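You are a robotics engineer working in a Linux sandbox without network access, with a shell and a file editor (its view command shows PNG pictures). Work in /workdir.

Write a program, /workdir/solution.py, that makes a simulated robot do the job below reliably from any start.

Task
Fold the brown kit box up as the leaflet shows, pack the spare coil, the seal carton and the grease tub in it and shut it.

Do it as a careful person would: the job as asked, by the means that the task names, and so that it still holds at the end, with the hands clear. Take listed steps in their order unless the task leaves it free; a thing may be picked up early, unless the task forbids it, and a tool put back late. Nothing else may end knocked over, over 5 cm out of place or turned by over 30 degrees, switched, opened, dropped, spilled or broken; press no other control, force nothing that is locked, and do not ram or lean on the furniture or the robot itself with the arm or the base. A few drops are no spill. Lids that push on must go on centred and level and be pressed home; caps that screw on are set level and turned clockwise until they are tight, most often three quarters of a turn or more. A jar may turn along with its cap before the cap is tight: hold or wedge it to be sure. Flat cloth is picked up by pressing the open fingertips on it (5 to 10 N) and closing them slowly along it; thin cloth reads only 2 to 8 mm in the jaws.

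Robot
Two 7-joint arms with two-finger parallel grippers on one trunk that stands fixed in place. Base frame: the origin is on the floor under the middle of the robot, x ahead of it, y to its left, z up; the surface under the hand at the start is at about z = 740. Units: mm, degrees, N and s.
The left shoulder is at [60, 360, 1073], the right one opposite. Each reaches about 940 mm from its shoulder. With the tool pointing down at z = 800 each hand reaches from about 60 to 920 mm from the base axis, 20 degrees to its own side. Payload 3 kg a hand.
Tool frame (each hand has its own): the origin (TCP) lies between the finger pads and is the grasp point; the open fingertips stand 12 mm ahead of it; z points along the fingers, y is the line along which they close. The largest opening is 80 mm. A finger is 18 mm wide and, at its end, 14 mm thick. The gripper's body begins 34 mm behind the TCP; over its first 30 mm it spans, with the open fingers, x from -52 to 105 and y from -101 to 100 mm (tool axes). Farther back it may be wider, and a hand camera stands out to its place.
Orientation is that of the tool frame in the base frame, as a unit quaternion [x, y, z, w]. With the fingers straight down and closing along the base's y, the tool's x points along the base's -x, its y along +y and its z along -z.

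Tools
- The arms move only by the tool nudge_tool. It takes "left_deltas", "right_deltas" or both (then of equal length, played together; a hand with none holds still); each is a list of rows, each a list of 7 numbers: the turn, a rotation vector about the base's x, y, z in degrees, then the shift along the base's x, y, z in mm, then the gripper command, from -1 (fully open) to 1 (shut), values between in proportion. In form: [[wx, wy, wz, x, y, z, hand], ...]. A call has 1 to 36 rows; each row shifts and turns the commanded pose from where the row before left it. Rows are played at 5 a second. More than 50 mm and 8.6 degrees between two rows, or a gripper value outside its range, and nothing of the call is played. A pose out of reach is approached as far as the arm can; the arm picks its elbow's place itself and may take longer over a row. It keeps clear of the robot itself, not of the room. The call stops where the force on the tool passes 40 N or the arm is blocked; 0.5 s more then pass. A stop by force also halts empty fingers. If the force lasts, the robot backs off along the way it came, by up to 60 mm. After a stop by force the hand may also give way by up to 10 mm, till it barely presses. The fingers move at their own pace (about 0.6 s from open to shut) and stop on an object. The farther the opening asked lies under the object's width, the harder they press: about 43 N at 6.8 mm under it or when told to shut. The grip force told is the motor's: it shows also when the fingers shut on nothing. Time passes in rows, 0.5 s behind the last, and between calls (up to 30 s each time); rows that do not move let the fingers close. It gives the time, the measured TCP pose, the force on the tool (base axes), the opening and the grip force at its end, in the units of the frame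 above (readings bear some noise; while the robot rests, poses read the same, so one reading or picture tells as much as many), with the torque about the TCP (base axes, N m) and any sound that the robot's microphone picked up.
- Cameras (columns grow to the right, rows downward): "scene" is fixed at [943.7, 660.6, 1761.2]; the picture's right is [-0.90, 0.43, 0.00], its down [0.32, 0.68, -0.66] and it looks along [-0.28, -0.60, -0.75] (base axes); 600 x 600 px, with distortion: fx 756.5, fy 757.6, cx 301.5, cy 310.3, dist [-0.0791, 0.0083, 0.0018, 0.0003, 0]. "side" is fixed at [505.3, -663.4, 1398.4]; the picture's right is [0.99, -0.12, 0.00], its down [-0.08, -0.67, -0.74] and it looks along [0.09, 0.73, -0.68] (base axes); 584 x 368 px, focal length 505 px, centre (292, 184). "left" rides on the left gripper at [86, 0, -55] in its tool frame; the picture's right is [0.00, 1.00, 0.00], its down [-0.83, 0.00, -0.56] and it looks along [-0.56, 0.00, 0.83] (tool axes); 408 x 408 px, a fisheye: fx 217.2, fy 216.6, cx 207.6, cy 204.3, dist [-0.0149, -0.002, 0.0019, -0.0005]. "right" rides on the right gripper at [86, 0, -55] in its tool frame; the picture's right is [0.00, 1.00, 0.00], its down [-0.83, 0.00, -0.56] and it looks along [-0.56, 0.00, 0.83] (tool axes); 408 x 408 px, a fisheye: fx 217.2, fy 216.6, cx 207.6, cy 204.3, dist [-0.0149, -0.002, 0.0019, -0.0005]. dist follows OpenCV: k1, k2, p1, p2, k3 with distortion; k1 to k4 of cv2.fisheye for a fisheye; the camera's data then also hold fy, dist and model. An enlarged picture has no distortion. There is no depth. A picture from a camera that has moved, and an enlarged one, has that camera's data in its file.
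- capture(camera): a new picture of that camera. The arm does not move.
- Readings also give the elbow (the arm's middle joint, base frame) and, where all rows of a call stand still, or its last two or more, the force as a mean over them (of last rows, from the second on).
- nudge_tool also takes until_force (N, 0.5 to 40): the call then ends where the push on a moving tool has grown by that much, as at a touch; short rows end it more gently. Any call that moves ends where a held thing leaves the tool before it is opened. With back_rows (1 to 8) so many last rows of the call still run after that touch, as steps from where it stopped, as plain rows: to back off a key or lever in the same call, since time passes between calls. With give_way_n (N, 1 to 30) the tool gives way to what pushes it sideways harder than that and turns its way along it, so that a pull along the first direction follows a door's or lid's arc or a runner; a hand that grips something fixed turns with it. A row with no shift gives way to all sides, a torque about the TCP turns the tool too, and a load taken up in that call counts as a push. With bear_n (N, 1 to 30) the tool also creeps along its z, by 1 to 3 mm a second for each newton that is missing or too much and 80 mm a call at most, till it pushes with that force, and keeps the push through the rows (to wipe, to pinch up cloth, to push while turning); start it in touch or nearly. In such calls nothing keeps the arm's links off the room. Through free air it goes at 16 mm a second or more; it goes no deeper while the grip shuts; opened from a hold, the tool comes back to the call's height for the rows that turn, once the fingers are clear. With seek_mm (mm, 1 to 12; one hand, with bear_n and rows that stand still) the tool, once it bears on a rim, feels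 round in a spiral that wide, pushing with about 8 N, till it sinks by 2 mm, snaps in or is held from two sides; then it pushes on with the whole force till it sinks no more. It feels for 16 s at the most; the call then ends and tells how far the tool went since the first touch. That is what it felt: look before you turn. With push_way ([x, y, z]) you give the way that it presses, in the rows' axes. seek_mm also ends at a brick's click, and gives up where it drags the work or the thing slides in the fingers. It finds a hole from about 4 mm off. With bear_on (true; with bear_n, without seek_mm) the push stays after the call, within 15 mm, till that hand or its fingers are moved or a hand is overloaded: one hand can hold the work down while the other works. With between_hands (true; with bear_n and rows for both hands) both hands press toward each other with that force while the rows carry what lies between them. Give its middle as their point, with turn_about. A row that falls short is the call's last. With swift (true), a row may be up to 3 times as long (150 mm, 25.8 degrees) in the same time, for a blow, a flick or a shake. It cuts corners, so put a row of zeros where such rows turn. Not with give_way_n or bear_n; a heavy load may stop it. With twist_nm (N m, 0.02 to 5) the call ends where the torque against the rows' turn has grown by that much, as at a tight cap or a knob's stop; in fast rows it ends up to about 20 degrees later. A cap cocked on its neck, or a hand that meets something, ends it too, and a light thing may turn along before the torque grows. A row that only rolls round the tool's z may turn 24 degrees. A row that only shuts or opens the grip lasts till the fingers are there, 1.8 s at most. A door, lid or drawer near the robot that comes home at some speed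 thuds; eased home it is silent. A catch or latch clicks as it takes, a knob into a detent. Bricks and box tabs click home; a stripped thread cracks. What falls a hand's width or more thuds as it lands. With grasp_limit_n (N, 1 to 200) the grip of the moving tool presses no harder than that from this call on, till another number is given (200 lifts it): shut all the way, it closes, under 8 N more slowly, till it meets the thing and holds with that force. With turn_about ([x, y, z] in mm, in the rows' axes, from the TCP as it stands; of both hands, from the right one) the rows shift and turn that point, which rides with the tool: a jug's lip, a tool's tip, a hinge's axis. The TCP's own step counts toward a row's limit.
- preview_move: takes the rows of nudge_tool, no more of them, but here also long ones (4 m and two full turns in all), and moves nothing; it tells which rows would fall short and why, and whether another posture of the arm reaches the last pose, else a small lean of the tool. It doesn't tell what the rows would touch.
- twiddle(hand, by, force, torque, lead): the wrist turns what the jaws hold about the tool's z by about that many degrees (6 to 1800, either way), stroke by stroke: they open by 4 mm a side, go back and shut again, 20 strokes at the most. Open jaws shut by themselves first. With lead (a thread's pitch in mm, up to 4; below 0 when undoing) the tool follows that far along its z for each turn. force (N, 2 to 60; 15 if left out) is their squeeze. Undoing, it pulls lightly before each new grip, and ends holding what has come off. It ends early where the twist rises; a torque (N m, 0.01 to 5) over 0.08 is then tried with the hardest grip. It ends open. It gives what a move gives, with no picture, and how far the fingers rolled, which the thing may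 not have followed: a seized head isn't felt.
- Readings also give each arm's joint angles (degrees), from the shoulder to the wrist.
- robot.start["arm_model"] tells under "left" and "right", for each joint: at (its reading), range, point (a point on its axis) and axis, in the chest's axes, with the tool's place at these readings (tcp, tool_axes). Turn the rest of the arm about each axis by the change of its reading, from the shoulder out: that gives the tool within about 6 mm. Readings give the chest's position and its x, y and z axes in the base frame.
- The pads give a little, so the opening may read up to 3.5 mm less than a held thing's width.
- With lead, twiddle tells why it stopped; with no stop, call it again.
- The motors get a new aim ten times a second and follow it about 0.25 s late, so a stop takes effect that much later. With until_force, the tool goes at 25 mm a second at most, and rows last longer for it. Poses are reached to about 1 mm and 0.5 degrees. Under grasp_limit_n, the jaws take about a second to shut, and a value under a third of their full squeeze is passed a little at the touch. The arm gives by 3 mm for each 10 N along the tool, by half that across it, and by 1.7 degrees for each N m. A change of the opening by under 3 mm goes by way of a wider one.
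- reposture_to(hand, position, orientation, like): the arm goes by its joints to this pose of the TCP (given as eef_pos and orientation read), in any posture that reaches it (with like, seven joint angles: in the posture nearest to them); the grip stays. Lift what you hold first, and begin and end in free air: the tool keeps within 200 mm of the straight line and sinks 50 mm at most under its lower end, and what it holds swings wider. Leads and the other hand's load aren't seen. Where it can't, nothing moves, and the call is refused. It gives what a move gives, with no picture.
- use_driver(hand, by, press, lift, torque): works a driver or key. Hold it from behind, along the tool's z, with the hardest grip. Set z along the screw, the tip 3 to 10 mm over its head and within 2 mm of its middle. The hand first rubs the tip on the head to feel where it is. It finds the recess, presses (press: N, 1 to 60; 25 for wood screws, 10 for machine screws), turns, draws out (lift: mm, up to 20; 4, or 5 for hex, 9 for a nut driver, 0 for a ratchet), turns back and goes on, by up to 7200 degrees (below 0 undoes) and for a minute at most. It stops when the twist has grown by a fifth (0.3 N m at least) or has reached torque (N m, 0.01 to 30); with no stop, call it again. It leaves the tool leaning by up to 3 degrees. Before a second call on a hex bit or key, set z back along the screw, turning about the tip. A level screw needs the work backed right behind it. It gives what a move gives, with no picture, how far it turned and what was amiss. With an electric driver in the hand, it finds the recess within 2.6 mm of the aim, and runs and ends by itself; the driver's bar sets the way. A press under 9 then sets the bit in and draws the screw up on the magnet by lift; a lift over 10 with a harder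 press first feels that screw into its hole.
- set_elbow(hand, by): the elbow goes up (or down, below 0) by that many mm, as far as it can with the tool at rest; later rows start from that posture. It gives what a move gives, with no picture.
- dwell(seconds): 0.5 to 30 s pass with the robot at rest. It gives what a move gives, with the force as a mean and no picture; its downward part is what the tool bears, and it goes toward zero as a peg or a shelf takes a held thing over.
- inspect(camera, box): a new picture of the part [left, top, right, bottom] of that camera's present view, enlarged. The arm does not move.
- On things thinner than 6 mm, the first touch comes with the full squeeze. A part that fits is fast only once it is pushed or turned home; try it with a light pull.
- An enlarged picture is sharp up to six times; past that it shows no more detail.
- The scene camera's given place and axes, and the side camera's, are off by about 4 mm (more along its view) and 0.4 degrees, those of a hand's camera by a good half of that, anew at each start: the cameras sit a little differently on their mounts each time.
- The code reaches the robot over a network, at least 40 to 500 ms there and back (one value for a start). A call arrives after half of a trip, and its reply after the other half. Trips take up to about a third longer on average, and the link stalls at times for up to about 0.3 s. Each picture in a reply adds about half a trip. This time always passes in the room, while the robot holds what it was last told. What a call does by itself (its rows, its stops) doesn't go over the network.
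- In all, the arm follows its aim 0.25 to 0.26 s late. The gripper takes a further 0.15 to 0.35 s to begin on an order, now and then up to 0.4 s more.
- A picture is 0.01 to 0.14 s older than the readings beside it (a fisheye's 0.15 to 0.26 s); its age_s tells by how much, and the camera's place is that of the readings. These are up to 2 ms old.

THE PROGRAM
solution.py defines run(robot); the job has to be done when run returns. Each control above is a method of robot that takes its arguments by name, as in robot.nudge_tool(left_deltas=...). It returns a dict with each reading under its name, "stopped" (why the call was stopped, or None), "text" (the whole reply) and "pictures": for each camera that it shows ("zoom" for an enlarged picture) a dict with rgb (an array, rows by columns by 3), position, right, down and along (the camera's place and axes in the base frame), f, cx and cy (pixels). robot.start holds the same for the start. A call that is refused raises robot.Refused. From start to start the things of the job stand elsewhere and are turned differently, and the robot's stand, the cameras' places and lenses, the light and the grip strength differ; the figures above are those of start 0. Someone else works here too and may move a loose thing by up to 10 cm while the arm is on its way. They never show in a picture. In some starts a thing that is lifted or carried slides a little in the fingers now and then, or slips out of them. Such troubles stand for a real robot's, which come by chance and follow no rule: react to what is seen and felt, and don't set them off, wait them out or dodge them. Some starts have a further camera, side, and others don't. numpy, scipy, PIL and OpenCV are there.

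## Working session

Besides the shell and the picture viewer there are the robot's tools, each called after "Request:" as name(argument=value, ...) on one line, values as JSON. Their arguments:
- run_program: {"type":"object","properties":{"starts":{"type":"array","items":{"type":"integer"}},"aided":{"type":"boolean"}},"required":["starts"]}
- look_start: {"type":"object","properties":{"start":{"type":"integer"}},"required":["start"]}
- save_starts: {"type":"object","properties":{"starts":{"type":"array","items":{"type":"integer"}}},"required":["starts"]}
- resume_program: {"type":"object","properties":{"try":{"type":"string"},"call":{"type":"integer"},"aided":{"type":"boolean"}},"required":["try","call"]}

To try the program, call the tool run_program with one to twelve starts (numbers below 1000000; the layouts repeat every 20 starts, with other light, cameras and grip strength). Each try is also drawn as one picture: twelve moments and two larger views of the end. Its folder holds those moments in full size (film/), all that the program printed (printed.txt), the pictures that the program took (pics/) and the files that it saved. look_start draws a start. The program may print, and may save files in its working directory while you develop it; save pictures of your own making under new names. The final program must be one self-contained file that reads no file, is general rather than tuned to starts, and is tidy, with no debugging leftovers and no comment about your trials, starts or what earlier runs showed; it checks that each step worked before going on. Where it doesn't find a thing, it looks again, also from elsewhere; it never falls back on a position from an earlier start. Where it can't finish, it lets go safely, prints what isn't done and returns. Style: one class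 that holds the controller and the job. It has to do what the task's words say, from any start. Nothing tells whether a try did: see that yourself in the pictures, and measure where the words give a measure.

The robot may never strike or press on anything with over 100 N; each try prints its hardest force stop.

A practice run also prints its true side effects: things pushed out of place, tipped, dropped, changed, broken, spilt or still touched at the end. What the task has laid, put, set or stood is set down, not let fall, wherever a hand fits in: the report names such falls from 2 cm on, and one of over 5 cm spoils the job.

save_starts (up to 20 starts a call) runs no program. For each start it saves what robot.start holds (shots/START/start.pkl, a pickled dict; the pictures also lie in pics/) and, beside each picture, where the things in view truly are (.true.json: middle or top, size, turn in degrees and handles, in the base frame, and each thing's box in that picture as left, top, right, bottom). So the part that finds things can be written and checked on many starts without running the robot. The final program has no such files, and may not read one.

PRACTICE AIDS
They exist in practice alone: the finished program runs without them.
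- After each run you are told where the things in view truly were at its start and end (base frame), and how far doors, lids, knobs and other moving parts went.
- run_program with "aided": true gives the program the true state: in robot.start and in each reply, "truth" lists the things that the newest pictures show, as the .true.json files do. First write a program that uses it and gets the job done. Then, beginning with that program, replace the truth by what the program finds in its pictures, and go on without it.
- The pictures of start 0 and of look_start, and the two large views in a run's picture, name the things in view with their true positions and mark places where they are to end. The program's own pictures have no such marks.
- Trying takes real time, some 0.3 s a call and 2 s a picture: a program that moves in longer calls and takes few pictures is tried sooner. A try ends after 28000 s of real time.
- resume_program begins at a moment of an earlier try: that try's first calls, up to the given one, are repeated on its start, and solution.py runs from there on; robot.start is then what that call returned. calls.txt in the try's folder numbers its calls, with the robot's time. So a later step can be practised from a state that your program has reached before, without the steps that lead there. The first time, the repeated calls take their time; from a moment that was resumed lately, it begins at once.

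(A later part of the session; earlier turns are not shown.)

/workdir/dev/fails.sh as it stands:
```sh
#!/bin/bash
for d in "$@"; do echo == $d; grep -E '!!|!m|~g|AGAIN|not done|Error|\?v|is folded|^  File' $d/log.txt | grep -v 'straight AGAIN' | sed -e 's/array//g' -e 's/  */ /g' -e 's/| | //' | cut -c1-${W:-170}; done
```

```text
truly, at the start (base frame, mm): brown kit box middle [622.0, -7.0, 741.0], turned -156.0 degrees; spare coil middle [424.0, 154.0, 754.0], turned -179.0 degrees; brown kit box inside top [622.0, -8.0, 743.0], turned -156.0 degrees; seal carton middle [663.0, 307.0, 753.0], turned 137.0 degrees; grease tub middle [458.0, -99.0, 754.0], turned -92.0 degrees; sprue bush middle [628.0, 407.0, 761.0], turned -90.0 degrees; lifting eye middle [688.0, 407.0, 773.0], turned -90.0 degrees; locating ring middle [538.0, 402.0, 745.0], turned 90.0 degrees; brown kit box right back ear middle [565.0, -131.0, 741.0], turned to 0.0 degrees (shut 90.0, open 0.0); guide pillar middle [628.0, 467.0, 761.0], turned -90.0 degrees; core insert middle [538.0, 465.0, 751.0], turned -90.0 degrees; return spring middle [688.0, 467.0, 769.0], turned -90.0 degrees; brown kit box right side middle [528.0, -49.0, 741.0], turned to 0.0 degrees (shut 90.0, open 0.0); brown kit box right lid wing middle [611.0, -208.0, 741.0], turned to 0.0 degrees (shut 90.0, open 0.0); pin holder middle [658.0, 467.0, 754.0], turned -90.0 degrees; spacer block middle [443.0, 457.0, 757.0], turned -90.0 degrees
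truly, at the end (base frame, mm): brown kit box middle [446.0, -1.0, 741.0], turned -90.0 degrees; spare coil middle [476.0, 33.0, 757.0], turned 90.0 degrees; brown kit box inside top [448.0, -1.0, 743.0], turned -90.0 degrees; seal carton middle [422.0, -1.0, 756.0], turned 90.0 degrees; grease tub middle [480.0, -34.0, 756.0], turned 179.0 degrees; brown kit box right lid wing middle [451.0, -77.0, 768.0], turned to 93.8 degrees (shut 90.0, open 0.0); brown kit box right side middle [446.0, -83.0, 763.0], turned to 90.2 degrees (shut 90.0, open 0.0); brown kit box right back ear middle [512.0, -58.0, 763.0], turned to 89.4 degrees (shut 90.0, open 0.0); brown kit box lid middle [453.0, -1.0, 784.0], turned to 93.6 degrees (shut 90.0, open 0.0); brown kit box right front ear middle [380.0, -56.0, 763.0], turned to 89.6 degrees (shut 90.0, open 0.0); brown kit box back wall middle [517.0, -1.0, 763.0], turned to 87.1 degrees (shut 90.0, open 0.0); brown kit box wall top middle [380.0, -1.0, 785.0], turned to 81.8 degrees (shut 90.0, open 0.0); brown kit box lid flap middle [389.0, -1.0, 766.0], turned to 85.9 degrees (shut 90.0, open 0.0); brown kit box inner wall middle [384.0, -1.0, 764.0], turned to 97.1 degrees (shut 90.0, open 0.0); brown kit box front wall middle [377.0, -1.0, 763.0], turned to 89.4 degrees (shut 90.0, open 0.0); locating ring middle [538.0, 402.0, 745.0], turned 90.0 degrees
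truly, parts that move: brown kit box right back ear turns from 90 (shut) to 0 (open) degrees: 0 at the start, -60.4 to 146.6 on the way, 89.4 at the end; brown kit box right side turns from 90 (shut) to 0 (open) degrees: 0 at the start, 0 to 155 on the way, 90.2 at the end; brown kit box right lid wing turns from 90 (shut) to 0 (open) degrees: 0 at the start, -0.1 to 160.7 on the way, 93.8 at the end; brown kit box inner wall turns from 90 (shut) to 0 (open) degrees: 0 at the start, -0.4 to 108.9 on the way, 97.1 at the end; brown kit box wall top turns from 90 (shut) to 0 (open) degrees: -0 at the start, -0.7 to 98 on the way, 81.8 at the end; brown kit box front wall turns from 90 (shut) to 0 (open) degrees: -0 at the start, -0.2 to 90.6 on the way, 89.4 at the end; brown kit box right front ear turns from 90 (shut) to 0 (open) degrees: -0 at the start, -60.4 to 153.8 on the way, 89.6 at the end; brown kit box left front ear turns from 90 (shut) to 0 (open) degrees: -0 at the start, -63.6 to 148.7 on the way, 89.5 at the end

start 353: the program ran to its end; ended at 1456 s after 1147 calls; force stops 0; side effects: none; picture: runs/057_start353/film.png
truly, at the start (base frame, mm): brown kit box middle [588.0, -136.0, 741.0], turned -88.0 degrees; spare coil middle [616.0, 134.0, 754.0], turned 9.0 degrees; brown kit box inside top [590.0, -136.0, 743.0], turned -88.0 degrees; seal carton middle [493.0, 162.0, 753.0], turned 170.0 degrees; grease tub middle [653.0, -320.0, 754.0], turned -125.0 degrees; brown kit box right side middle [592.0, -239.0, 741.0], turned to 0.0 degrees (shut 90.0, open 0.0); brown kit box right front ear middle [499.0, -242.0, 741.0], turned to -0.0 degrees (shut 90.0, open 0.0); sprue bush middle [678.0, 257.0, 761.0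], turned -90.0 degrees; brown kit box right back ear middle [682.0, -235.0, 741.0], turned to 0.0 degrees (shut 90.0, open 0.0); locating ring middle [588.0, 252.0, 745.0], turned 90.0 degrees; lifting eye middle [738.0, 257.0, 773.0], turned -90.0 degrees; brown kit box front wall middle [498.0, -139.0, 741.0], turned to -0.0 degrees (shut 90.0, open 0.0); core insert middle [588.0, 315.0, 751.0], turned -90.0 degrees; brown kit box back wall middle [679.0, -133.0, 741.0], turned to -0.0 degrees (shut 90.0, open 0.0); guide pillar middle [678.0, 317.0, 761.0], turned -90.0 degrees; spacer block middle [493.0, 307.0, 757.0], turned -90.0 degrees
truly, at the end (base frame, mm): brown kit box middle [499.0, -62.0, 741.0], turned -90.0 degrees; spare coil middle [538.0, -29.0, 757.0], turned -90.0 degrees; brown kit box inside top [500.0, -62.0, 743.0], turned -90.0 degrees; seal carton middle [474.0, -61.0, 756.0], turned 90.0 degrees; grease tub middle [535.0, -97.0, 756.0], turned -124.0 degrees; brown kit box left lid wing middle [503.0, 14.0, 767.0], turned to 92.4 degrees (shut 90.0, open 0.0); brown kit box right lid wing middle [503.0, -138.0, 767.0], turned to 96.4 degrees (shut 90.0, open 0.0); brown kit box left side middle [499.0, 19.0, 763.0], turned to 89.6 degrees (shut 90.0, open 0.0); brown kit box right side middle [499.0, -144.0, 763.0], turned to 89.4 degrees (shut 90.0, open 0.0); brown kit box left back ear middle [565.0, -5.0, 763.0], turned to 89.3 degrees (shut 90.0, open 0.0); brown kit box right back ear middle [565.0, -120.0, 763.0], turned to 89.3 degrees (shut 90.0, open 0.0); brown kit box lid middle [506.0, -62.0, 783.0], turned to 93.8 degrees (shut 90.0, open 0.0); brown kit box right front ear middle [433.0, -117.0, 763.0], turned to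 89.5 degrees (shut 90.0, open 0.0); brown kit box left front ear middle [433.0, -8.0, 763.0], turned to 89.5 degrees (shut 90.0, open 0.0); locating ring middle [588.0, 252.0, 745.0], turned 90.0 degrees; brown kit box back wall middle [569.0, -62.0, 763.0], turned to 87.1 degrees (shut 90.0, open 0.0)
truly, parts that move: brown kit box right side turns from 90 (shut) to 0 (open) degrees: 0 at the start, 0 to 155.7 on the way, 89.4 at the end; brown kit box right front ear turns from 90 (shut) to 0 (open) degrees: -0 at the start, -62.6 to 147.3 on the way, 89.5 at the end; brown kit box right back ear turns from 90 (shut) to 0 (open) degrees: 0 at the start, -62.6 to 146.5 on the way, 89.3 at the end; brown kit box front wall turns from 90 (shut) to 0 (open) degrees: -0 at the start, -0.1 to 90.6 on the way, 89.3 at the end; brown kit box back wall turns from 90 (shut) to 0 (open) degrees: -0 at the start, -6.1 to 90.6 on the way, 87.1 at the end; brown kit box wall top turns from 90 (shut) to 0 (open) degrees: -0 at the start, -0.1 to 97.7 on the way, 84.3 at the end; brown kit box inner wall turns from 90 (shut) to 0 (open) degrees: 0 at the start, -1.5 to 109.5 on the way, 94.7 at the end; brown kit box left front ear turns from 90 (shut) to 0 (open) degrees: -0 at the start, -62.8 to 142.7 on the way, 89.5 at the end

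start 358: the program ran to its end; ended at 1504 s after 1209 calls; force stops 0; side effects: none; picture: runs/057_start358/film.png
truly, at the start (base frame, mm): brown kit box middle [707.0, -101.0, 741.0], turned 87.0 degrees; spare coil middle [563.0, 164.0, 754.0], turned -12.0 degrees; brown kit box inside top [705.0, -101.0, 743.0], turned 87.0 degrees; seal carton middle [679.0, 138.0, 753.0], turned 109.0 degrees; grease tub middle [618.0, -287.0, 754.0], turned 105.0 degrees; brown kit box left back ear middle [613.0, -199.0, 741.0], turned to 0.0 degrees (shut 90.0, open 0.0); brown kit box left side middle [703.0, -204.0, 741.0], turned to 0.0 degrees (shut 90.0, open 0.0); brown kit box left lid wing middle [524.0, -186.0, 741.0], turned to 0.0 degrees (shut 90.0, open 0.0); brown kit box back wall middle [616.0, -97.0, 741.0], turned to -0.0 degrees (shut 90.0, open 0.0); brown kit box left front ear middle [795.0, -208.0, 741.0], turned to -0.0 degrees (shut 90.0, open 0.0); sprue bush middle [678.0, 307.0, 761.0], turned -90.0 degrees; locating ring middle [588.0, 302.0, 745.0], turned 90.0 degrees; brown kit box lid middle [531.0, -93.0, 741.0], turned to 0.0 degrees (shut 90.0, open 0.0); lifting eye middle [738.0, 307.0, 773.0], turned -90.0 degrees; brown kit box right back ear middle [622.0, 6.0, 741.0], turned to 0.0 degrees (shut 90.0, open 0.0); spacer block middle [493.0, 357.0, 757.0], turned -90.0 degrees
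truly, at the end (base frame, mm): brown kit box middle [499.0, -12.0, 741.0], turned -90.0 degrees; spare coil middle [528.0, 25.0, 757.0], turned 90.0 degrees; brown kit box inside top [501.0, -12.0, 743.0], turned -90.0 degrees; seal carton middle [475.0, -11.0, 756.0], turned -90.0 degrees; grease tub middle [534.0, -42.0, 756.0], turned 13.0 degrees; brown kit box right lid wing middle [504.0, -88.0, 767.0], turned to 93.7 degrees (shut 90.0, open 0.0); brown kit box right side middle [500.0, -94.0, 763.0], turned to 89.3 degrees (shut 90.0, open 0.0); brown kit box left lid wing middle [504.0, 65.0, 767.0], turned to 92.1 degrees (shut 90.0, open 0.0); brown kit box left side middle [499.0, 70.0, 763.0], turned to 89.6 degrees (shut 90.0, open 0.0); brown kit box right back ear middle [566.0, -69.0, 763.0], turned to 89.3 degrees (shut 90.0, open 0.0); brown kit box left back ear middle [565.0, 45.0, 763.0], turned to 89.3 degrees (shut 90.0, open 0.0); brown kit box lid middle [507.0, -12.0, 783.0], turned to 93.8 degrees (shut 90.0, open 0.0); brown kit box right front ear middle [434.0, -67.0, 763.0], turned to 89.5 degrees (shut 90.0, open 0.0); brown kit box left front ear middle [433.0, 42.0, 763.0], turned to 89.5 degrees (shut 90.0, open 0.0); locating ring middle [588.0, 302.0, 745.0], turned 90.0 degrees; brown kit box back wall middle [570.0, -12.0, 763.0], turned to 87.1 degrees (shut 90.0, open 0.0)
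truly, parts that move: brown kit box left back ear turns from 90 (shut) to 0 (open) degrees: 0 at the start, -59.1 to 150.3 on the way, 89.3 at the end; brown kit box left side turns from 90 (shut) to 0 (open) degrees: 0 at the start, 0 to 154.6 on the way, 89.6 at the end; brown kit box left lid wing turns from 90 (shut) to 0 (open) degrees: 0 at the start, -0.1 to 163 on the way, 92.1 at the end; brown kit box back wall turns from 90 (shut) to 0 (open) degrees: -0 at the start, -3.3 to 90.6 on the way, 87.1 at the end; brown kit box left front ear turns from 90 (shut) to 0 (open) degrees: -0 at the start, -59.1 to 147.1 on the way, 89.5 at the end; brown kit box lid turns from 90 (shut) to 0 (open) degrees: 0 at the start, -0.2 to 93.8 on the way, 93.8 at the end; brown kit box right back ear turns from 90 (shut) to 0 (open) degrees: 0 at the start, -59.9 to 150.7 on the way, 89.3 at the end; brown kit box lid flap turns from 90 (shut) to 0 (open) degrees: 0 at the start, 0 to 106.5 on the way, 85.7 at the end
```

```bash
cd /workdir; ls; ls runs | tail -20; cd runs; W=200 ../dev/fails.sh 057_* | head -100
```

```text
__pycache__
dev
pics
runs
shots
solution.py
src
start0
056_start309
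056_start310
056_start311
056_start312
056_start313
056_start315
056_start317
056_start318
057_start321
057_start322
057_start325
057_start327
057_start328
057_start334
057_start336
057_start339
057_start343
057_start351
057_start353
057_start358
== 057_start321
464 ~g release:420 left [24, 99, 99] [-115. -1. 99.] sw5,15
The box is folded, packed and shut.
== 057_start322
70 !! the seal carton has slipped out w=18.7,80.1 d-0,-2,0 
88 ## move the seal carton aside AGAIN @473,-89,3 sw1,0 d-0,-2,0 
760 ## raise the front wall AGAIN @441,-11,-0 sw-2,-3 d-0,-1,0 
The box is folded, packed and shut.
== 057_start325
461 ~g release:420 left [24, 99, 99] [-113. -0. 97.] sw5,16
616 ## raise the front wall AGAIN @438,-60,-0 sw-2,-1 d1,0,0 
646 !m raise_front:899 stopped in row 4 (right hand): F at 40 N (the readings are from after the stop); the commanded pose is now the measured one[-175. -51. 2.]sw13,-2 d1,0,0 L-1,1,3
664 ## raise the front wall AGAIN @439,-60,-0 sw-0,1 d1,-0,0 
1104 ~g hold_down:388 left [24, 20, 24] [191. 46. 89.] sw12,7
1220 !! the grease tub has moved w=79.8,79.7 d1,0,-0 
1233 ## pack the grease tub AGAIN @429,-58,0 sw-0,1 d1,0,-0 
The box is folded, packed and shut.
== 057_start327
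78 ## move the spare coil aside AGAIN @468,36,7 sw2,-0 d0,-1,0 
624 !m raise_front:899 stopped in row 4 (right hand): F at 40 N (the readings are from after the stop); the commanded pose is now the measured one[-174. -52. 2.]sw8,14 d4,0,0 L-2,0,6
642 ## raise the front wall AGAIN @446,-16,2 sw-0,-0 d1,-0,-0 
742 ## raise the front wall AGAIN @447,-15,3 sw-0,-0 d2,0,-0 
771 !m raise_front:899 stopped in row 4 (right hand): F at 40 N (the readings are from after the stop); the commanded pose is now the measured one[-174. -54. 2.]sw5,20 d8,1,1 
789 ## raise the front wall AGAIN @453,-14,4 sw-0,-0 d1,0,0 
1414 ## pack the seal carton AGAIN @430,-15,-0 sw0,-1 d1,0,-1 
1565 ?v v51 n2 0.99 d1,-0,-1 bw=87/87 l=92/94 f=87/86 lfe=78/90
The box is folded, packed and shut.
== 057_start328
The box is folded, packed and shut.
== 057_start334
588 ## raise the front wall AGAIN @501,-1,1 sw1,2 d-1,-0,0 
756 !m release:417 stopped in row 1 (left hand): F at 40 N (the readings are from after the stop); the commanded pose is now the measured one[-64. 42. 3.]sw9,-16 d2,1,0 
1016 ~g hold_down:388 left [99, 24, 99] [189. 45. 90.] sw11,6
1069 ## fold the flap AGAIN @375,2,-1 sw-3,-3 d-0,0,-0 
The box is folded, packed and shut.
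== 057_start336
614 ## raise the front wall AGAIN @432,-9,1 sw-2,-4 d0,0,0 
The box is folded, packed and shut.
== 057_start339
The box is folded, packed and shut.
== 057_start343
The box is folded, packed and shut.
== 057_start351
278 ~g overfold:806 right [24, 24, 99] [ 1. -62. 19.] sw-9,17
The box is folded, packed and shut.
== 057_start353
26 !! the spare coil has slipped out w=0.9,80.1 d-1,-1,-0 
38 ## move the spare coil aside AGAIN @589,-135,2 sw8,1 d-1,-1,0 
353 ## fold the left back ear AGAIN @529,-73,1 sw-3,1 d1,1,-0 
656 ## raise the front wall AGAIN @532,-75,2 sw1,-1 d1,0,0 
1117 ## fold the flap AGAIN @424,-60,-0 sw-1,-4 d1,1,0 
The box is folded, packed and shut.
== 057_start358
366 ## fold the right side AGAIN @554,-4,-3 sw6,6 d1,-0,-0 
771 ~g lift_edge:786 right [24, 16, 99] [-158. -52. 49.] sw3,5
773 ~g lift_edge:786 right [20, 12, 99] [-151. -50. 60.] sw3,4
775 ~g lift_edge:789 right [99, 16, 99] [-180. -51. 60.] sw3,4
802 ~g raise_front:900 right [12, 12, 99] [-128. -53. 67.] sw3,4
805 ~g raise_front:902 right [99, 20, 99] [-183. -53. 66.] sw3,4
806 ~g release:420 right [99, 16, 99] [-182. -53. 98.] sw3,2
837 !m bear:381 a hand falls short[163. -19. 5.]sw2,15 d3,1,0 R-3,-2,20
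837 !! a hand falls short w=0.3,77.9 d3,1,0 R-3,-2,20
858 ## lock the front wall AGAIN @560,-5,-2 sw2,2 d-0,0,0 
The box is folded, packed and shut.
```

```bash
cd /workdir; wc -l src/*.py; cat src/d_job.py
```

```text
   88 src/a_head.py
  103 src/a_model.py
  257 src/b_motion.py
  285 src/c_vision.py
  600 src/d_job.py
 1333 total
    # ---------------------------------------------------------------- the job, step by step

    def workplace(self, stage):
        """Where the box's floor is to lie: near the table's edge, but clear of the trunk."""
        from_edge, from_robot = {'folding': (140, 430), 'rearing': (-25, 385), 'reared': (20, 335),
                                 'packing': (95, 430)}[stage]
        return np.array([max(from_robot, self.limits['near'] + from_edge), min(0, self.limits['left'] - 260)])

    def lies_at(self, place, slack=1):
        return (abs(np.r_[self.origin[:2] - place, self.yaw]) < slack * np.array((10, 18, 5))).all()

    def drag_blank(self):
        """One stroke of both hands that slides the blank to its workplace and turns it there."""
        start, goal = self.origin, np.r_[self.workplace('folding'), TABLE_Z]
        twist = np.clip(1.3 * self.turn_left(), -50, 50)
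        height = dict.fromkeys(HANDS, 12)

        def on_blank(hand, part, turned):
            way = 90 * SIDE[hand] + turned * twist
            spot = start + part * (goal - start) + 95 * level(way) + height[hand] * Z
            return self.local(standing(spot, posture(way, 10, way), 12))

        self.travel({hand: on_blank(hand, -.05, -.5) for hand in HANDS})
        self.move({hand: self.shifted(hand, -8 * Z) for hand in HANDS}, step=2, still=2)
        self.bear(HANDS, 5.5)
        for hand in HANDS:
            height[hand] += self.shifted(hand)[0][2] - on_blank(hand, 0, 0)[0][2]
        self.move({hand: on_blank(hand, 1.06, -.5) for hand in HANDS}, step=5)
        self.move({hand: [on_blank(hand, 1.06, turned) for turned in np.linspace(-.4, .5, 10)] for hand in HANDS},
                  step=2.7)
        self.move({hand: [self.shifted(hand, k * Z) for k in (2, 4, 8, 30)] for hand in HANDS})
        self.set_frame(goal, self.yaw + .75 * twist)

    def lift_edge(self, hand, hinge, way, length, angle, rotation, hold, force):
        """Presses a finger against the edge of a flat panel and takes the edge up by friction."""
        out = level(way)
        face = foremost(rotation, -out)

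        def beside(gap, height):
            return pose(hinge + (length + gap) * out + height * Z, rotation, 0, face)

        def edge(at):
            return (length * cos(at) + HALF * sin(at)) * out + length * sin(at) * Z

        self.travel({hand: beside(6, 14)})
        self.go(hand, beside(4, 5), step=2, still=1)
        self.skim(hand)
        hold()
        self.creep(hand, -out, force, 12)
        marks = [0, *range(6, angle - 1, 8), angle]
        for start, end in zip(marks, marks[1:]):
            ease = out * np.clip((self.force(hand) @ out - force) * .12, -.6, .6)
            self.go(hand, [self.shifted(hand, edge(at) - edge(start) + ease)
                           for at in np.linspace(start, end, 4)[1:]], step=5, still=2)
            force *= .9
        self.go(hand, self.shifted(hand, (length * (1 - cos(angle)) + 9) * out), step=5)

    def overfold(self, hand, hinge, way, length, angle, rotation):
        """Pushes a raised panel upright and far beyond, as it springs back by some two fifths."""
        out = level(way)
        face = foremost(rotation, -out)

        def at(reach, height):
            return pose(hinge + reach * out + height * Z, rotation, 0, face)

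        def behind(fold):
            return at((length - 9) * cos(fold) + HALF * sin(fold),
                      HALF + (length - 9) * sin(fold) - HALF * cos(fold))

        self.travel({hand: at(length + 10, 8)})
        self.go(hand, [at(HALF + length * cos(fold), max(4, length * sin(fold) - 9))
                       for fold in range(25, 91, 5)], step=4)
        self.go(hand, [behind(fold) for fold in np.linspace(95, angle, 14)], step=4, still=2)
        self.wait(5)
        self.go(hand, [behind(fold) for fold in np.linspace(angle - 5, 70, 9)] + [at(28, length - 7)], step=8)

    def crease(self, hand, panel, hinge, way, length, goal, lifter, pusher, hold, force=14):
        """Folds a short panel up so that it rests near the goal angle."""
        hinge = np.r_[hinge, 0]
        if self.fold[panel] < 12:
            self.expect(panel, 22)
            self.lift_edge(hand, hinge, way, length, 50, lifter, hold, force)
        else:
            hold()
        self.look(hand)
        if self.fold[panel] < 12:
            return
        if panel in self.pushes and self.fold[panel] > .6 * goal:
            self.pushes[panel] += 1.5 * (goal - self.fold[panel])
        self.expect(panel, goal)
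        self.overfold(hand, hinge, way, length, min(self.pushes.setdefault(panel, goal / .59 + 5), 172), pusher)

    def fold_side(self, hand):
        side = SIDE[hand]
        self.crease(hand, hand + ' side', (0, 81.5 * side), 90 * side, 43.5, 91,
                    posture(180), posture(90 * side, 8, 90 * side),
                    lambda: self.hold_down(OTHER[hand], (0, -45 * side), posture(-90 * side, 10, -90 * side), 50))
        for end in ENDS:
            self.expect(f'{hand} {end} ear', -30 * (self.fold[hand + ' side'] > 60))

    def fold_ear(self, hand, end):
        """Swings an ear in across the floor. The finger rises as it goes, to keep the ear off the floor."""
        side, sign = SIDE[hand], ENDS[end]
        panel, rotation = f'{hand} {end} ear', posture(90 - 90 * sign)

        def behind(fold):
            along = sign * cos(fold) * U - side * sin(fold) * V
            normal = sign * sin(fold) * U + side * cos(fold) * V
            hinge = np.array([66 * sign, 82.7 * side, np.interp(fold, (45, 105, 135), (22, 36, 32))])
            corner = np.array(foremost(rotation, -normal))
            return pose(hinge + 32 * along + HALF * normal, rotation, 0, corner)

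        if end == 'front':
            self.hold_down(OTHER[hand], (155 + 15 * side, -35 * side), posture(0, 15, -45 * side), 50, 20)
        else:
            self.hold_down(OTHER[hand], (-115, 0), posture(180), 78, 20)
        self.look(hand)
        self.travel({hand: behind(-70)})
        self.expect(panel, 40)
        self.go(hand, [behind(fold) for fold in range(-60, 71, 10)], step=7)
        if self.go(hand, [behind(fold) for fold in range(75, 151, 5)], step=4, until_force=8):
            self.wait(3)
            self.expect(panel, 85)
            self.go(hand, [behind(fold) for fold in range(140, 60, -10)], step=7)
        else:
            self.go(hand, behind(40), step=7)

    def square_sides(self):
        """Presses both sides upright, which brings the ears down for the front wall to roll over."""
        def beside(gap):
            rotations = {hand: posture(90 * SIDE[hand], 8, 90 * SIDE[hand]) for hand in HANDS}
            return {hand: pose((0, SIDE[hand] * (81.5 + HALF + gap), 30), rotation, 0,
                               foremost(rotation, -SIDE[hand] * V)) for hand, rotation in rotations.items()}

        self.travel(beside(20))
        self.move(beside(4), step=4)
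        self.move(beside(-2), step=1, still=5)
        self.move(beside(15), step=4)

    def front_height(self):
        """How high the far edge of the front wall's inner half stands."""
        bends = np.cumsum([self.fold[panel] for panel in FRONT])
        return sin(bends) @ (43.5, 6.1, 44.4)

    def raise_front(self):
        """Breaks the crease of the front wall, so that the wall's far edge stays off the table."""
        hinge, length, rotation = np.array([-69, -52, 0]), 94, posture(-90, 10, -90)
        face = foremost(rotation, U)

        def hold():
            self.hold_down('left', (15, 42), posture(90, 10, 90), 50)

        def at(reach, height):
            return pose(hinge - reach * U + height * Z, rotation, 0, face)

        flat = self.front_height() < 8
        for panel in FRONT:
            self.expect(panel, 10 * (panel != 'inner wall'))
        if flat:
            self.lift_edge('right', hinge, 180, length, 38, rotation, hold, 7)
        else:
            hold()
        self.travel({'right': at(length + 8, 10)}, 40)
        self.go('right', at(length + 4, 5.5), step=1.5, still=1)
        self.skim('right')
        self.creep('right', U, 5, 14, .25)
        self.go('right', [at(length * cos(fold) - 1, max(1.5, length * sin(fold) - 16))
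                          for fold in range(15, 61, 5)], step=3, still=2)
        self.go('right', self.shifted('right', -55 * U), step=6)

    def roll_front(self):
        """Stands the front wall up and rolls its inner half over the ears, between the open fingers."""
        def outside(fold, gap=0):
            opening = np.interp(fold, (55, 70), (0, 34))
            rotation = posture(90, np.interp(fold, (20, 50), (0, 15)), 180)
            reach = np.interp(fold, (30, 65), (68, 75.4)) + 94 * cos(fold) + gap
            return pose((-reach, 42, max(5, 94 * sin(fold) - 18)), rotation, opening,
                        foremost(rotation, U, 13 + opening / 2))

        def rolling(fold):
            lean = min(15, (150 - fold) / 3)
            rotation, outer = posture(90, lean, 180), 13 * (fold < 90 - lean)
            crease = -69 * U + 44.9 * Z + 6.1 * steep(90 - min(fold, 80))
            point = crease + (25 - fold / 25 + outer) * steep(90 - fold) + HALF * steep(180 - fold)
            return pose(point + 42 * V, rotation, 34, foremost(rotation, U, 17 + outer))

        self.clicks = 0
        self.square_sides()
        self.hold_down('right', (160, -20), posture(0, 15, 0), 78)
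        self.look('left')
        self.travel({'left': outside(15, 12)})
        for panel in (*FRONT, 'left front ear', 'right front ear'):
            self.expect(panel, 90)
        self.go('left', [outside(fold) for fold in range(15, 76, 5)], step=3)
        self.go('left', [rolling(fold) for fold in range(0, 151, 10)], step=3, still=2)
        self.go('left', pose((-64, 42, 18), posture(90), 34), step=2, still=2)
        self.rise('right')
        self.park('right')
        self.go('left', pose((-64, 42, 10), posture(90), 34), step=1, still=2)
        self.grip('left', 20)
        self.pinch('left', 6, 10.5)
        self.press_front()

    def press_front(self):
        """Pushes the rolled wall down, first in the left hand and then at its other end, till both tabs click."""
        if self.where('left')[2] > 100:
            self.seize_front_wall()
        self.grip('left', 0, 3, grasp_limit_n=20)
        for _ in range(9):
            missing = 36 - self.force('left')[2]
            if missing < 3 or self.clicks > 1:
                break
            self.go('left', self.shifted('left', -min(2.5, .25 * missing) * Z), step=.5, still=2)
        self.go('left', self.shifted('left', 2 * Z), step=.5, still=2, grasp_limit_n=9)
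        rotation = posture(-90, 12, -90)
        self.travel({'right': standing(np.array([-65, -120, 70]), rotation)})
        self.go('right', standing(np.array([-65, -58, 54]), rotation), step=8)
        self.creep('right', -Z, 30, 20, .3)
        self.go('right', [self.shifted('right', shift) for shift in (4 * Z, 16 * Z, 24 * Z - 60 * V)], step=10)
        self.park('right')

    def unroll_front(self):
        """Lays a front wall that has sprung back half rolled out flat, so that it can be rolled afresh."""
        start, *stroke = [pose((u, 0, z), posture(180)) for u, z in ((-35, 48), (-100, 45), (-140, 4.5))]
        self.hold_down('right', (160, -20), posture(0, 15, 0), 78)
        self.travel({'left': start}, 130)
        for panel in FRONT:
            self.expect(panel, 15)
        self.go('left', stroke, step=4)
        self.wait(5)

    def wall_grip(self, opening, tilt, height=13):
        """The left hand astride the front wall of a tray that is reared by `tilt`."""
        return reared(pose((-66, 42, height), posture(90), opening), tilt)

    def seize_front_wall(self):
        tilt = self.fold['floor']
        self.park('right')
        self.travel({'left': self.wall_grip(44, tilt, 80)}, 190)
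        self.go('left', self.wall_grip(44, tilt), step=8, still=1)
        self.pinch('left', 6, 11.5)
        self.unsure |= {'floor', 'back wall'}
        return tilt

    def slide_tray(self, stage, tilt):
        """Takes the tray that the left hand holds to a workplace, and sets it straight."""
        self.set_frame(self.workplace(stage), 0)
        self.go('left', self.wall_grip(0, tilt), step=6, swing=2, still=2)

    def fold_back_wall(self):
        """Tips the tray upright over the back wall. It then rests half reared, with the lid flat."""
        first = self.seize_front_wall()
        self.slide_tray('rearing', first)
        self.fold.update({'floor': 38, 'back wall': 0})
        self.go('left', [self.wall_grip(0, tilt) for tilt in np.linspace(first, 86, 25)[1:]], still=2)
        self.wait(3)
        self.go('left', [self.wall_grip(0, tilt) for tilt in range(84, 43, -4)], still=2)
        self.slide_tray('reared', 43)
        self.grip('left', 40)
        self.go('left', self.wall_grip(40, 43, 75), step=10)
        self.rise('left', 210)

    def fold_wing(self, hand):
        side = SIDE[hand]
        self.crease(hand, hand + ' wing', (198, 77.5 * side), 90 * side, 34.5, WING,
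                    posture(0), posture(90 * side, 10, 90 * side),
                    lambda: self.hold_down(OTHER[hand], (200, -54 * side), posture(-90 * side, 18, -90 * side), 40))

    def fold_flap(self):
        self.crease('right', 'flap', (240.5, -50), 0, 34, FLAP, posture(-90, 12, -90), posture(-90, 12, -90),
                    lambda: self.hold_down('left', (190, 45), posture(90, 18, 90), 30, 28), 17)

    def lower_tray(self):
        """Sets the tray back on its floor, wholly on the table."""
        tilt = self.seize_front_wall()
        self.slide_tray('packing', tilt)
        self.fold.update({'floor': 0, 'back wall': self.fold['back wall'] + tilt})
        self.go('left', [self.wall_grip(0, at) for at in np.linspace(tilt, 0, 14)[1:]], still=2)
        self.grip('left', 34)

    def surroundings(self, thing):
        """Points of the box, of the other things and of what may stand beyond the line, from a thing's foot."""
        foot = np.r_[self.things[thing], TABLE_Z]
        others = [np.r_[self.things[other], TABLE_Z + 27] + 28 * level(way)
                  for other in SIZE.keys() - {thing} for way in range(0, 360, 30)]
        beyond = [(foot[0] + x, self.limits['left'] + 50, TABLE_Z + 60) for x in range(-120, 121, 10)]
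        return np.r_[folded(self.shape())[:, 0], others, beyond] - foot

    def roomiest_grip(self, thing, yaw):
        """The gap around the best grip, and its camera direction, span, opening and tip height."""
        length, breadth, _ = SIZE[thing]
        grips = {CARTON: [(yaw + 90, length), (yaw, breadth)], COIL: [(yaw, breadth), (yaw + 90, length)],
                 TUB: [(camera, breadth) for camera in (180, 90, 135, 225)]}[thing]
        points = self.surroundings(thing)

        def gap(grip):
< truncated lines 303-309 >
...for tips in (8, 17) for camera, span in grips for spare in (28, 14)], key=gap)
        return gap(best), *best

    def draw_clear(self, hand, thing):
        """Presses on a thing that stands too close to others for a grip, and draws it away from them."""
        points = self.surroundings(thing)
        points = points[points[:, 2] > 8, :2]
        x, y = -np.linalg.norm(points, axis=1) ** -4 @ points
        way, start = np.degrees(np.arctan2(y, x)), self.things[thing]
        end = np.clip(start + 50 * level(way)[:2], np.add((self.limits['near'], self.limits['right']), 30),
                      (np.inf, self.limits['left'] - 15))
        self.travel({hand: self.local(standing(np.r_[start, TABLE_Z + 55],
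                                               posture(180 + wrap(way, 180), 12, way)))}, 150)
        self.touch_down(hand)
        self.creep(hand, -Z, 5, 8, .3)
        self.go(hand, self.shifted(hand, np.r_[end - start, 0] @ self.axes), step=4, still=2)
        self.rise(hand, 130)
        self.things[thing] = end

    def pick_up(self, hand, thing):
        """Grips a thing and lifts it a little; tells its span there, and how high it is held."""
        self.park(OTHER[hand])
        middle, yaw = self.locate(hand, thing)
        gap, camera, span, opening, tips = self.roomiest_grip(thing, yaw)
        if gap < 1.5:
            self.draw_clear(hand, thing)
            middle, yaw = self.locate(hand, thing)
            _, camera, span, opening, tips = self.roomiest_grip(thing, yaw)

        def over(height, opening):
            return self.local(pose((*middle, TABLE_Z + height), posture(camera), opening))

        if not self.sight(hand, thing, over(62, 80)) or np.linalg.norm(self.things[thing] - middle) > 14:
            raise InterruptedError('the ' + thing + ' has moved')
        self.go(hand, over(40, opening), step=8, still=2)
        if not self.go(hand, over(tips, opening), step=5, until_force=8):
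            raise InterruptedError('a finger lands on the ' + thing)
        self.pinch(hand, 20, span + 10, 20)
        self.carrier = hand
        self.rise(hand, 48 + tips)
        return span, tips

    def carry(self, hand, thing, route, height=0):
        for goal in route:
            self.travel({hand: goal}, max(height, goal[0][2]), still=2)
            self.things[thing] = self.measured(hand)[0][:2]
            if self.width(hand) < 20:
                self.carrier = None
                raise InterruptedError('the ' + thing + ' has slipped out')

    def set_down(self, hand, thing, route, tips):
        """Stands a thing at the end of a route, or back where it was if it meets something there."""
        home = self.shifted(hand)
        self.carry(hand, thing, route)
        if self.touch_down(hand) > tips + 12:
            self.carry(hand, thing, [*route[-2::-1], home], route[-1][0][2] + 8)
            self.touch_down(hand)
        self.let_go(hand)
        self.rise(hand, 110)

    def hand_for(self, thing):
        return 'left' if self.things[thing][1] > self.workplace('folding')[1] else 'right'

    def turn_left(self):
        """How far the blank has still to turn. If it lies the wrong way round, its lid goes by the right."""
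        return wrap(-self.yaw - 40) + 40

    def room(self, spots):
        """How far these spots are from where the blank will sweep and the hands will work."""
        place = self.workplace('folding')
        start, end = self.origin[:2], place
        sweep = ([(start + k * (end - start), self.yaw) for k in np.linspace(0, 1, 12)]
                 + [(end, self.yaw + k * self.turn_left()) for k in np.linspace(0, 1, 30)])
        gaps = [abs(spots[:, 1] - place[1]) - 150]
        for middle, yaw in sweep:
            u, v = turn(Z, -yaw)[:2, :2] @ (spots - middle).T
            gaps.append(np.min([np.hypot(np.maximum(abs(u - mid) - length, 0), np.maximum(abs(v) - width, 0))
                                for mid, length, width in ((56, 219, 80), (50, 172, 125))], axis=0))
        return np.min(gaps, axis=0)

    def in_the_way(self, thing):
        return self.room(self.things[thing][None])[0] < (38 if self.fold['left side'] > 60 else 45)

    def move_aside(self, thing):
        hand, limits = self.hand_for(thing), self.limits
        spots = np.mgrid[limits['near'] + 40:limits['near'] + 400:10,
                         limits['right'] + 35:limits['left'] - 35:5].reshape(2, -1).T
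        cost = np.linalg.norm(spots - self.things[thing], axis=1) + 20 * np.maximum(62 - self.room(spots), 0)
        for other in SIZE.keys() - {thing}:
            cost += 20 * np.maximum(110 - np.linalg.norm(spots - self.things[other], axis=1), 0)
        cost += 20 * np.maximum(SIDE[hand] * (self.workplace('folding')[1] - spots[:, 1]), 0)
        cost += 20 * np.maximum(abs(spots[:, 0] - 500) - 200, 0)
        spot = spots[cost.argmin()]
        _, tips = self.pick_up(hand, thing)
        self.set_down(hand, thing, [self.local(pose((*spot, TABLE_Z + 36 + tips), posture(-90 * SIDE[hand])))], tips)

    def in_box(self, thing):
        return (self.axes.T @ (np.r_[self.things[thing], 0] - self.origin))[:2]

    def is_packed(self, thing):
        return self.is_locked() and (abs(self.in_box(thing)) < (58, 72)).all()

    def free_place(self, thing):
        """The spot nearest to a thing's place where it and the fingers clear the walls and the other things."""
        spots = np.mgrid[-44:48:2, -50:52:2].reshape(2, -1).T
        needs = np.add(FOOTPRINT[thing], (0, 17))
        gaps = [np.min((62, 80) - abs(spots - (2, 0)) - needs, axis=1)]
        gaps += [np.max(abs(spots - self.in_box(other)) - needs - FOOTPRINT[other], axis=1)
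                 for other in SIZE if self.is_packed(other)]
        return spots[np.argmin(np.linalg.norm(spots - PLACE[thing], axis=1) - 10 * np.min(gaps, axis=0).clip(max=4))]

    def pack(self, thing):
        """Carries a thing low to the side of the box, and only just over the wall into it."""
        hand = self.hand_for(thing)
        u, v = self.free_place(thing)
        span, tips = self.pick_up(hand, thing)
        beside = self.where(hand)[1]
        if thing == CARTON and span < SIZE[thing][0]:
            route = [(u, beside, 36)]
        else:
            route = [(u, beside, 36), (u, 135 * np.sign(beside), 36), (u, v, 52)]
        self.set_down(hand, thing, [pose(point + tips * Z, posture(180)) for point in route], tips)

    def swing_lid(self):
        """The right hand swings the lid over till the flap is near the front wall; the left steadies the tray."""
        slant, creased = posture(180, 35, 180), self.fold['lid'] > 20
        start = self.lid_angle() - 3

        def on_lid(angle):
            if creased:     # pushed near its crease, it takes the back wall along
                wall, reach, lean = np.interp(angle, (start, 150), (self.fold['back wall'], 90)), 35, 45
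            else:
                wall, reach = min(angle - self.fold['lid'], 90), np.interp(angle, (75, 120, 155), (108, 90, 38))
                lean = np.interp(angle, (35, 60, 80, 130), (7, 15, 15, 40))
            rotation, normal = posture(0, lean), steep(angle - 90)
            root = 69 * U + HALF * (Z + normal) + 43.5 * steep(wall)
            point = reach * steep(angle) if angle >= 75 or creased else 129 * steep(angle) + 14 * rotation[:, 2]
            return pose(root + point, rotation, 50, foremost(rotation, -normal, 0))

        def astride(height, opening):
            return pose((-28, 81.5, 25) + height * steep(125), slant, opening)

        def ahead(u, z):
            return pose((u, 0, z), slant, 50, foremost(slant, U, 0))

        position, rotation, opening = on_lid(start)
        self.travel({'left': astride(50, 30), 'right': (position + 16 * U, rotation, opening)},
                    max(165, self.box_height() + 35))
        self.go('left', astride(0, 30), step=6, still=1)
        self.pinch('left', 1, 5)
        self.unsure |= {'back wall', 'lid', 'flap'}
        self.go('right', [on_lid(angle) for angle in np.linspace(start, 120, 30)], step=8, still=2)
        self.grip('left', 22)
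        self.go('left', [astride(45, 22), ahead(-100, 75), ahead(-90, 40)], step=12)
        self.go('left', ahead(-71, 38), step=2)
        self.go('right', [on_lid(angle) for angle in range(123, 158, 2)], step=4, still=2)
        self.go('left', [ahead(-100, 42), ahead(-100, 112)], step=8)

    def shut_lid(self):
        """The left hand, a finger on the flap and one on the lid, tucks the flap in; the right backs the wall."""
        slant, backing = posture(90, 22, 180), posture(0, 40)

        def behind(u, z):
            return pose((u, 0, z), backing, 50, foremost(backing, -U, 0))

        def on_flap(lid, flap, gap=0):
            point = (69 * U + 44.9 * Z + 128 * steep(lid) + 16 * steep(lid + flap)
                     + (HALF + gap) * steep(lid + flap - 90))
            return pose(point, slant, 30, (0, -15 - 13 * (lid + flap < 202), 12))

        flap, self.pressed = self.fold['flap'], False
        self.swing_lid()
        self.travel({'left': on_flap(155, flap, 14)}, 135)
        self.go('left', on_flap(155, flap, -1), step=2, still=1)
        self.go('right', [self.shifted('right', 14 * steep(65)), behind(88, 70), behind(80, 38)], step=8)
        self.go('right', behind(70.4, 38), step=2, still=1)
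        self.go('left', [on_flap(156, at) for at in np.linspace(flap, 85, 6)], step=1.2)
        for lid, flap in ((158, 105), (161, 112), (165, 112), (168, 106)):
            self.go('left', on_flap(lid, flap), step=1.2, still=1)
        self.go('right', [behind(85, 40), behind(110, 120)], step=8)
        self.go('left', self.shifted('left', (-21, 0, -5)), step=1.5, still=1)
        self.grip('left', 44)
        self.press_lid()

    def press_lid(self):
        """Presses a lid whose flap is tucked in all the way down, and gives it time to show that it stays."""
        def on_lid(angle):
            return pose(69 * U + 46.3 * Z + 112 * steep(angle), posture(90, 22, 180), 44, (0, 22, 12))

        if self.where('left')[2] > 100:
            self.travel({'left': on_lid(158)}, 135)
        self.unsure |= {'back wall', 'lid'}
        for angle in (172, 175, 177, 179, 181):
            self.go('left', on_lid(angle), step=1, still=2)
            if self.force('left')[2] > 15:
                break
        self.wait(3)
        self.fold.update({'back wall': 88, 'lid': 92, 'flap': 88})
        self.go('left', self.shifted('left', 45 * steep(112)), step=2)
        self.wait(5)
        self.pressed = True

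    def box_height(self):
        return folded(self.shape())[:, 0, 2].max() - TABLE_Z

    def lid_angle(self):
        """How far the lid has swung up from the table; it is shut at 180."""
        return self.fold['back wall'] + self.fold['lid']

    def is_flat(self):
        return max(self.fold.values()) < 12

    def is_locked(self):
        return self.fold['front wall'] > 80 and self.fold['wall top'] + self.fold['inner wall'] > 150

    def to_do(self):
        """The steps that the last look shows as not yet done, in their order: name, tries allowed, action."""
        fold = self.fold
        loose = [thing for thing in SIZE if not self.is_packed(thing)]
        for thing in filter(self.in_the_way, loose):
            if self.tries[name := f'move the {thing} aside'] < 5:
                yield name, 5, partial(self.move_aside, thing)
        if not self.is_locked():
            if self.is_flat() and not any(self.mount[hand].any() for hand in HANDS):
                if not self.lies_at(self.workplace('folding')):
                    yield 'lay the blank straight', 14, self.drag_blank
                yield 'check the cameras', 3, self.calibrate
            for hand in HANDS[::-1]:
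                if fold[hand + ' side'] < (83 if max(fold[f'{hand} {end} ear'] for end in ENDS) < 20 else 60):
                    yield f'fold the {hand} side', 8, partial(self.fold_side, hand)
            for hand in HANDS:
                for end in ENDS:
                    if fold[f'{hand} {end} ear'] < 72:
                        yield f'fold the {hand} {end} ear', 6, partial(self.fold_ear, hand, end)
            if 30 < fold['front wall'] < 80:
                yield 'lay the front wall out again', 4, self.unroll_front
            if self.front_height() < 18:
                yield 'raise the front wall', 8, self.raise_front
            yield 'lock the front wall', 4, self.roll_front
        if self.clicks < 2 and self.tries[name := 'press the front wall home'] < 2:
            yield name, 2, self.press_front
        if len(loose) == len(SIZE) and (min(fold['left wing'], fold['right wing']) < 80 or fold['flap'] < FLAP - 14):
            if fold['floor'] < 22:
                yield 'fold the back wall', 5, self.fold_back_wall
            for hand in HANDS:
                if fold[hand + ' wing'] < 86:
                    yield f'fold the {hand} wing', 8, partial(self.fold_wing, hand)
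            yield 'fold the flap', 8, self.fold_flap
        if self.lid_angle() < 162:
            if fold['floor'] > 6 or not self.lies_at(self.workplace('packing'), 1.5):
                yield 'set the tray down', 6, self.lower_tray
            for thing in loose:
                yield f'pack the {thing}', 8, partial(self.pack, thing)
            yield 'shut the lid', 5, self.shut_lid
        if self.lid_angle() < 174 or not self.pressed:
            yield 'press the lid home', 3, self.press_lid

    def attempt(self, action):
        """Does a step, frees the hands whether it went through or not, and looks at what has come of it."""
        try:
            action()
            for hand in self.by_load():
                self.release(hand, 110)
        except InterruptedError:
            self.recover()
        for _ in range(3):
            try:
                self.look()
                break
            except InterruptedError:
                self.recover()
        else:
            raise RuntimeError('the hands cannot get to where they see the box')
        for hand in HANDS:
            if self.elbow_aside(hand) > 35:
                self.reset_arm(hand)

    def run(self):
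        name = 'find the box and its contents'
        try:
            self.survey()
            while step := next(self.to_do(), None):
                name, allowed, action = step
                if self.tries[name] == allowed:
                    raise RuntimeError(f'{allowed} tries have failed')
                self.attempt(action)
                self.tries[name] += 1
        except (RuntimeError, InterruptedError, self.robot.Refused) as trouble:
            self.recover()
            print(f'The job is not done. Could not {name}, nor do what follows it: {trouble}.')
        else:
            print('The box is folded, packed and shut.')
            if self.clicks < 2:
                print('The tabs of its front wall were not both heard to click home.')


def run(robot):
    KitBoxJob(robot).run()
```

```bash
cd /workdir; python3 dev/last.py runs/057_*; cat dev/last.py; sed -n '560,680p' runs/057_start325/log.txt | cut -c1-220 | head -5; ls runs/057_start325; wc -l runs/057_start325/log.txt
```

```text
import sys,glob,cv2,numpy as np
tiles=[]
for d in sys.argv[1:]:
    p=sorted(glob.glob(d+'/pics/*_left.png'))
    row=[cv2.resize(cv2.imread(f)[90:330,84:324],(260,260)) for f in p[-2:]]
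    t=np.hstack(row); cv2.putText(t,d.split('start')[-1],(4,20),0,.7,(0,0,255),2); tiles.append(t)
while len(tiles)%3: tiles.append(0*tiles[0])
cv2.imwrite('/tmp/m.png',np.vstack([np.hstack(tiles[i:i+3]) for i in range(0,len(tiles),3)]))
calls.txt
film
film.png
log.txt
pics
printed.txt
solution.py
v001_box.pkl
v002_thing.pkl
v003_thing.pkl
v004_box.pkl
v005_thing.pkl
v006_thing.pkl
v007_box.pkl
v008_box.pkl
v009_box.pkl
v010_box.pkl
v011_box.pkl
v012_box.pkl
v013_box.pkl
v014_box.pkl
v015_box.pkl
v016_box.pkl
v017_box.pkl
v018_box.pkl
v019_box.pkl
v020_box.pkl
v021_box.pkl
v022_box.pkl
v023_box.pkl
v024_box.pkl
v025_box.pkl
v026_box.pkl
v027_box.pkl
v028_box.pkl
v029_box.pkl
v030_box.pkl
v031_box.pkl
v032_box.pkl
v033_box.pkl
v034_box.pkl
v035_thing.pkl
v036_thing.pkl
v037_thing.pkl
v038_box.pkl
v039_thing.pkl
v040_thing.pkl
v041_box.pkl
v042_thing.pkl
v043_thing.pkl
v044_box.pkl
v045_thing.pkl
v046_thing.pkl
v047_box.pkl
v048_box.pkl
205 runs/057_start325/log.txt
```

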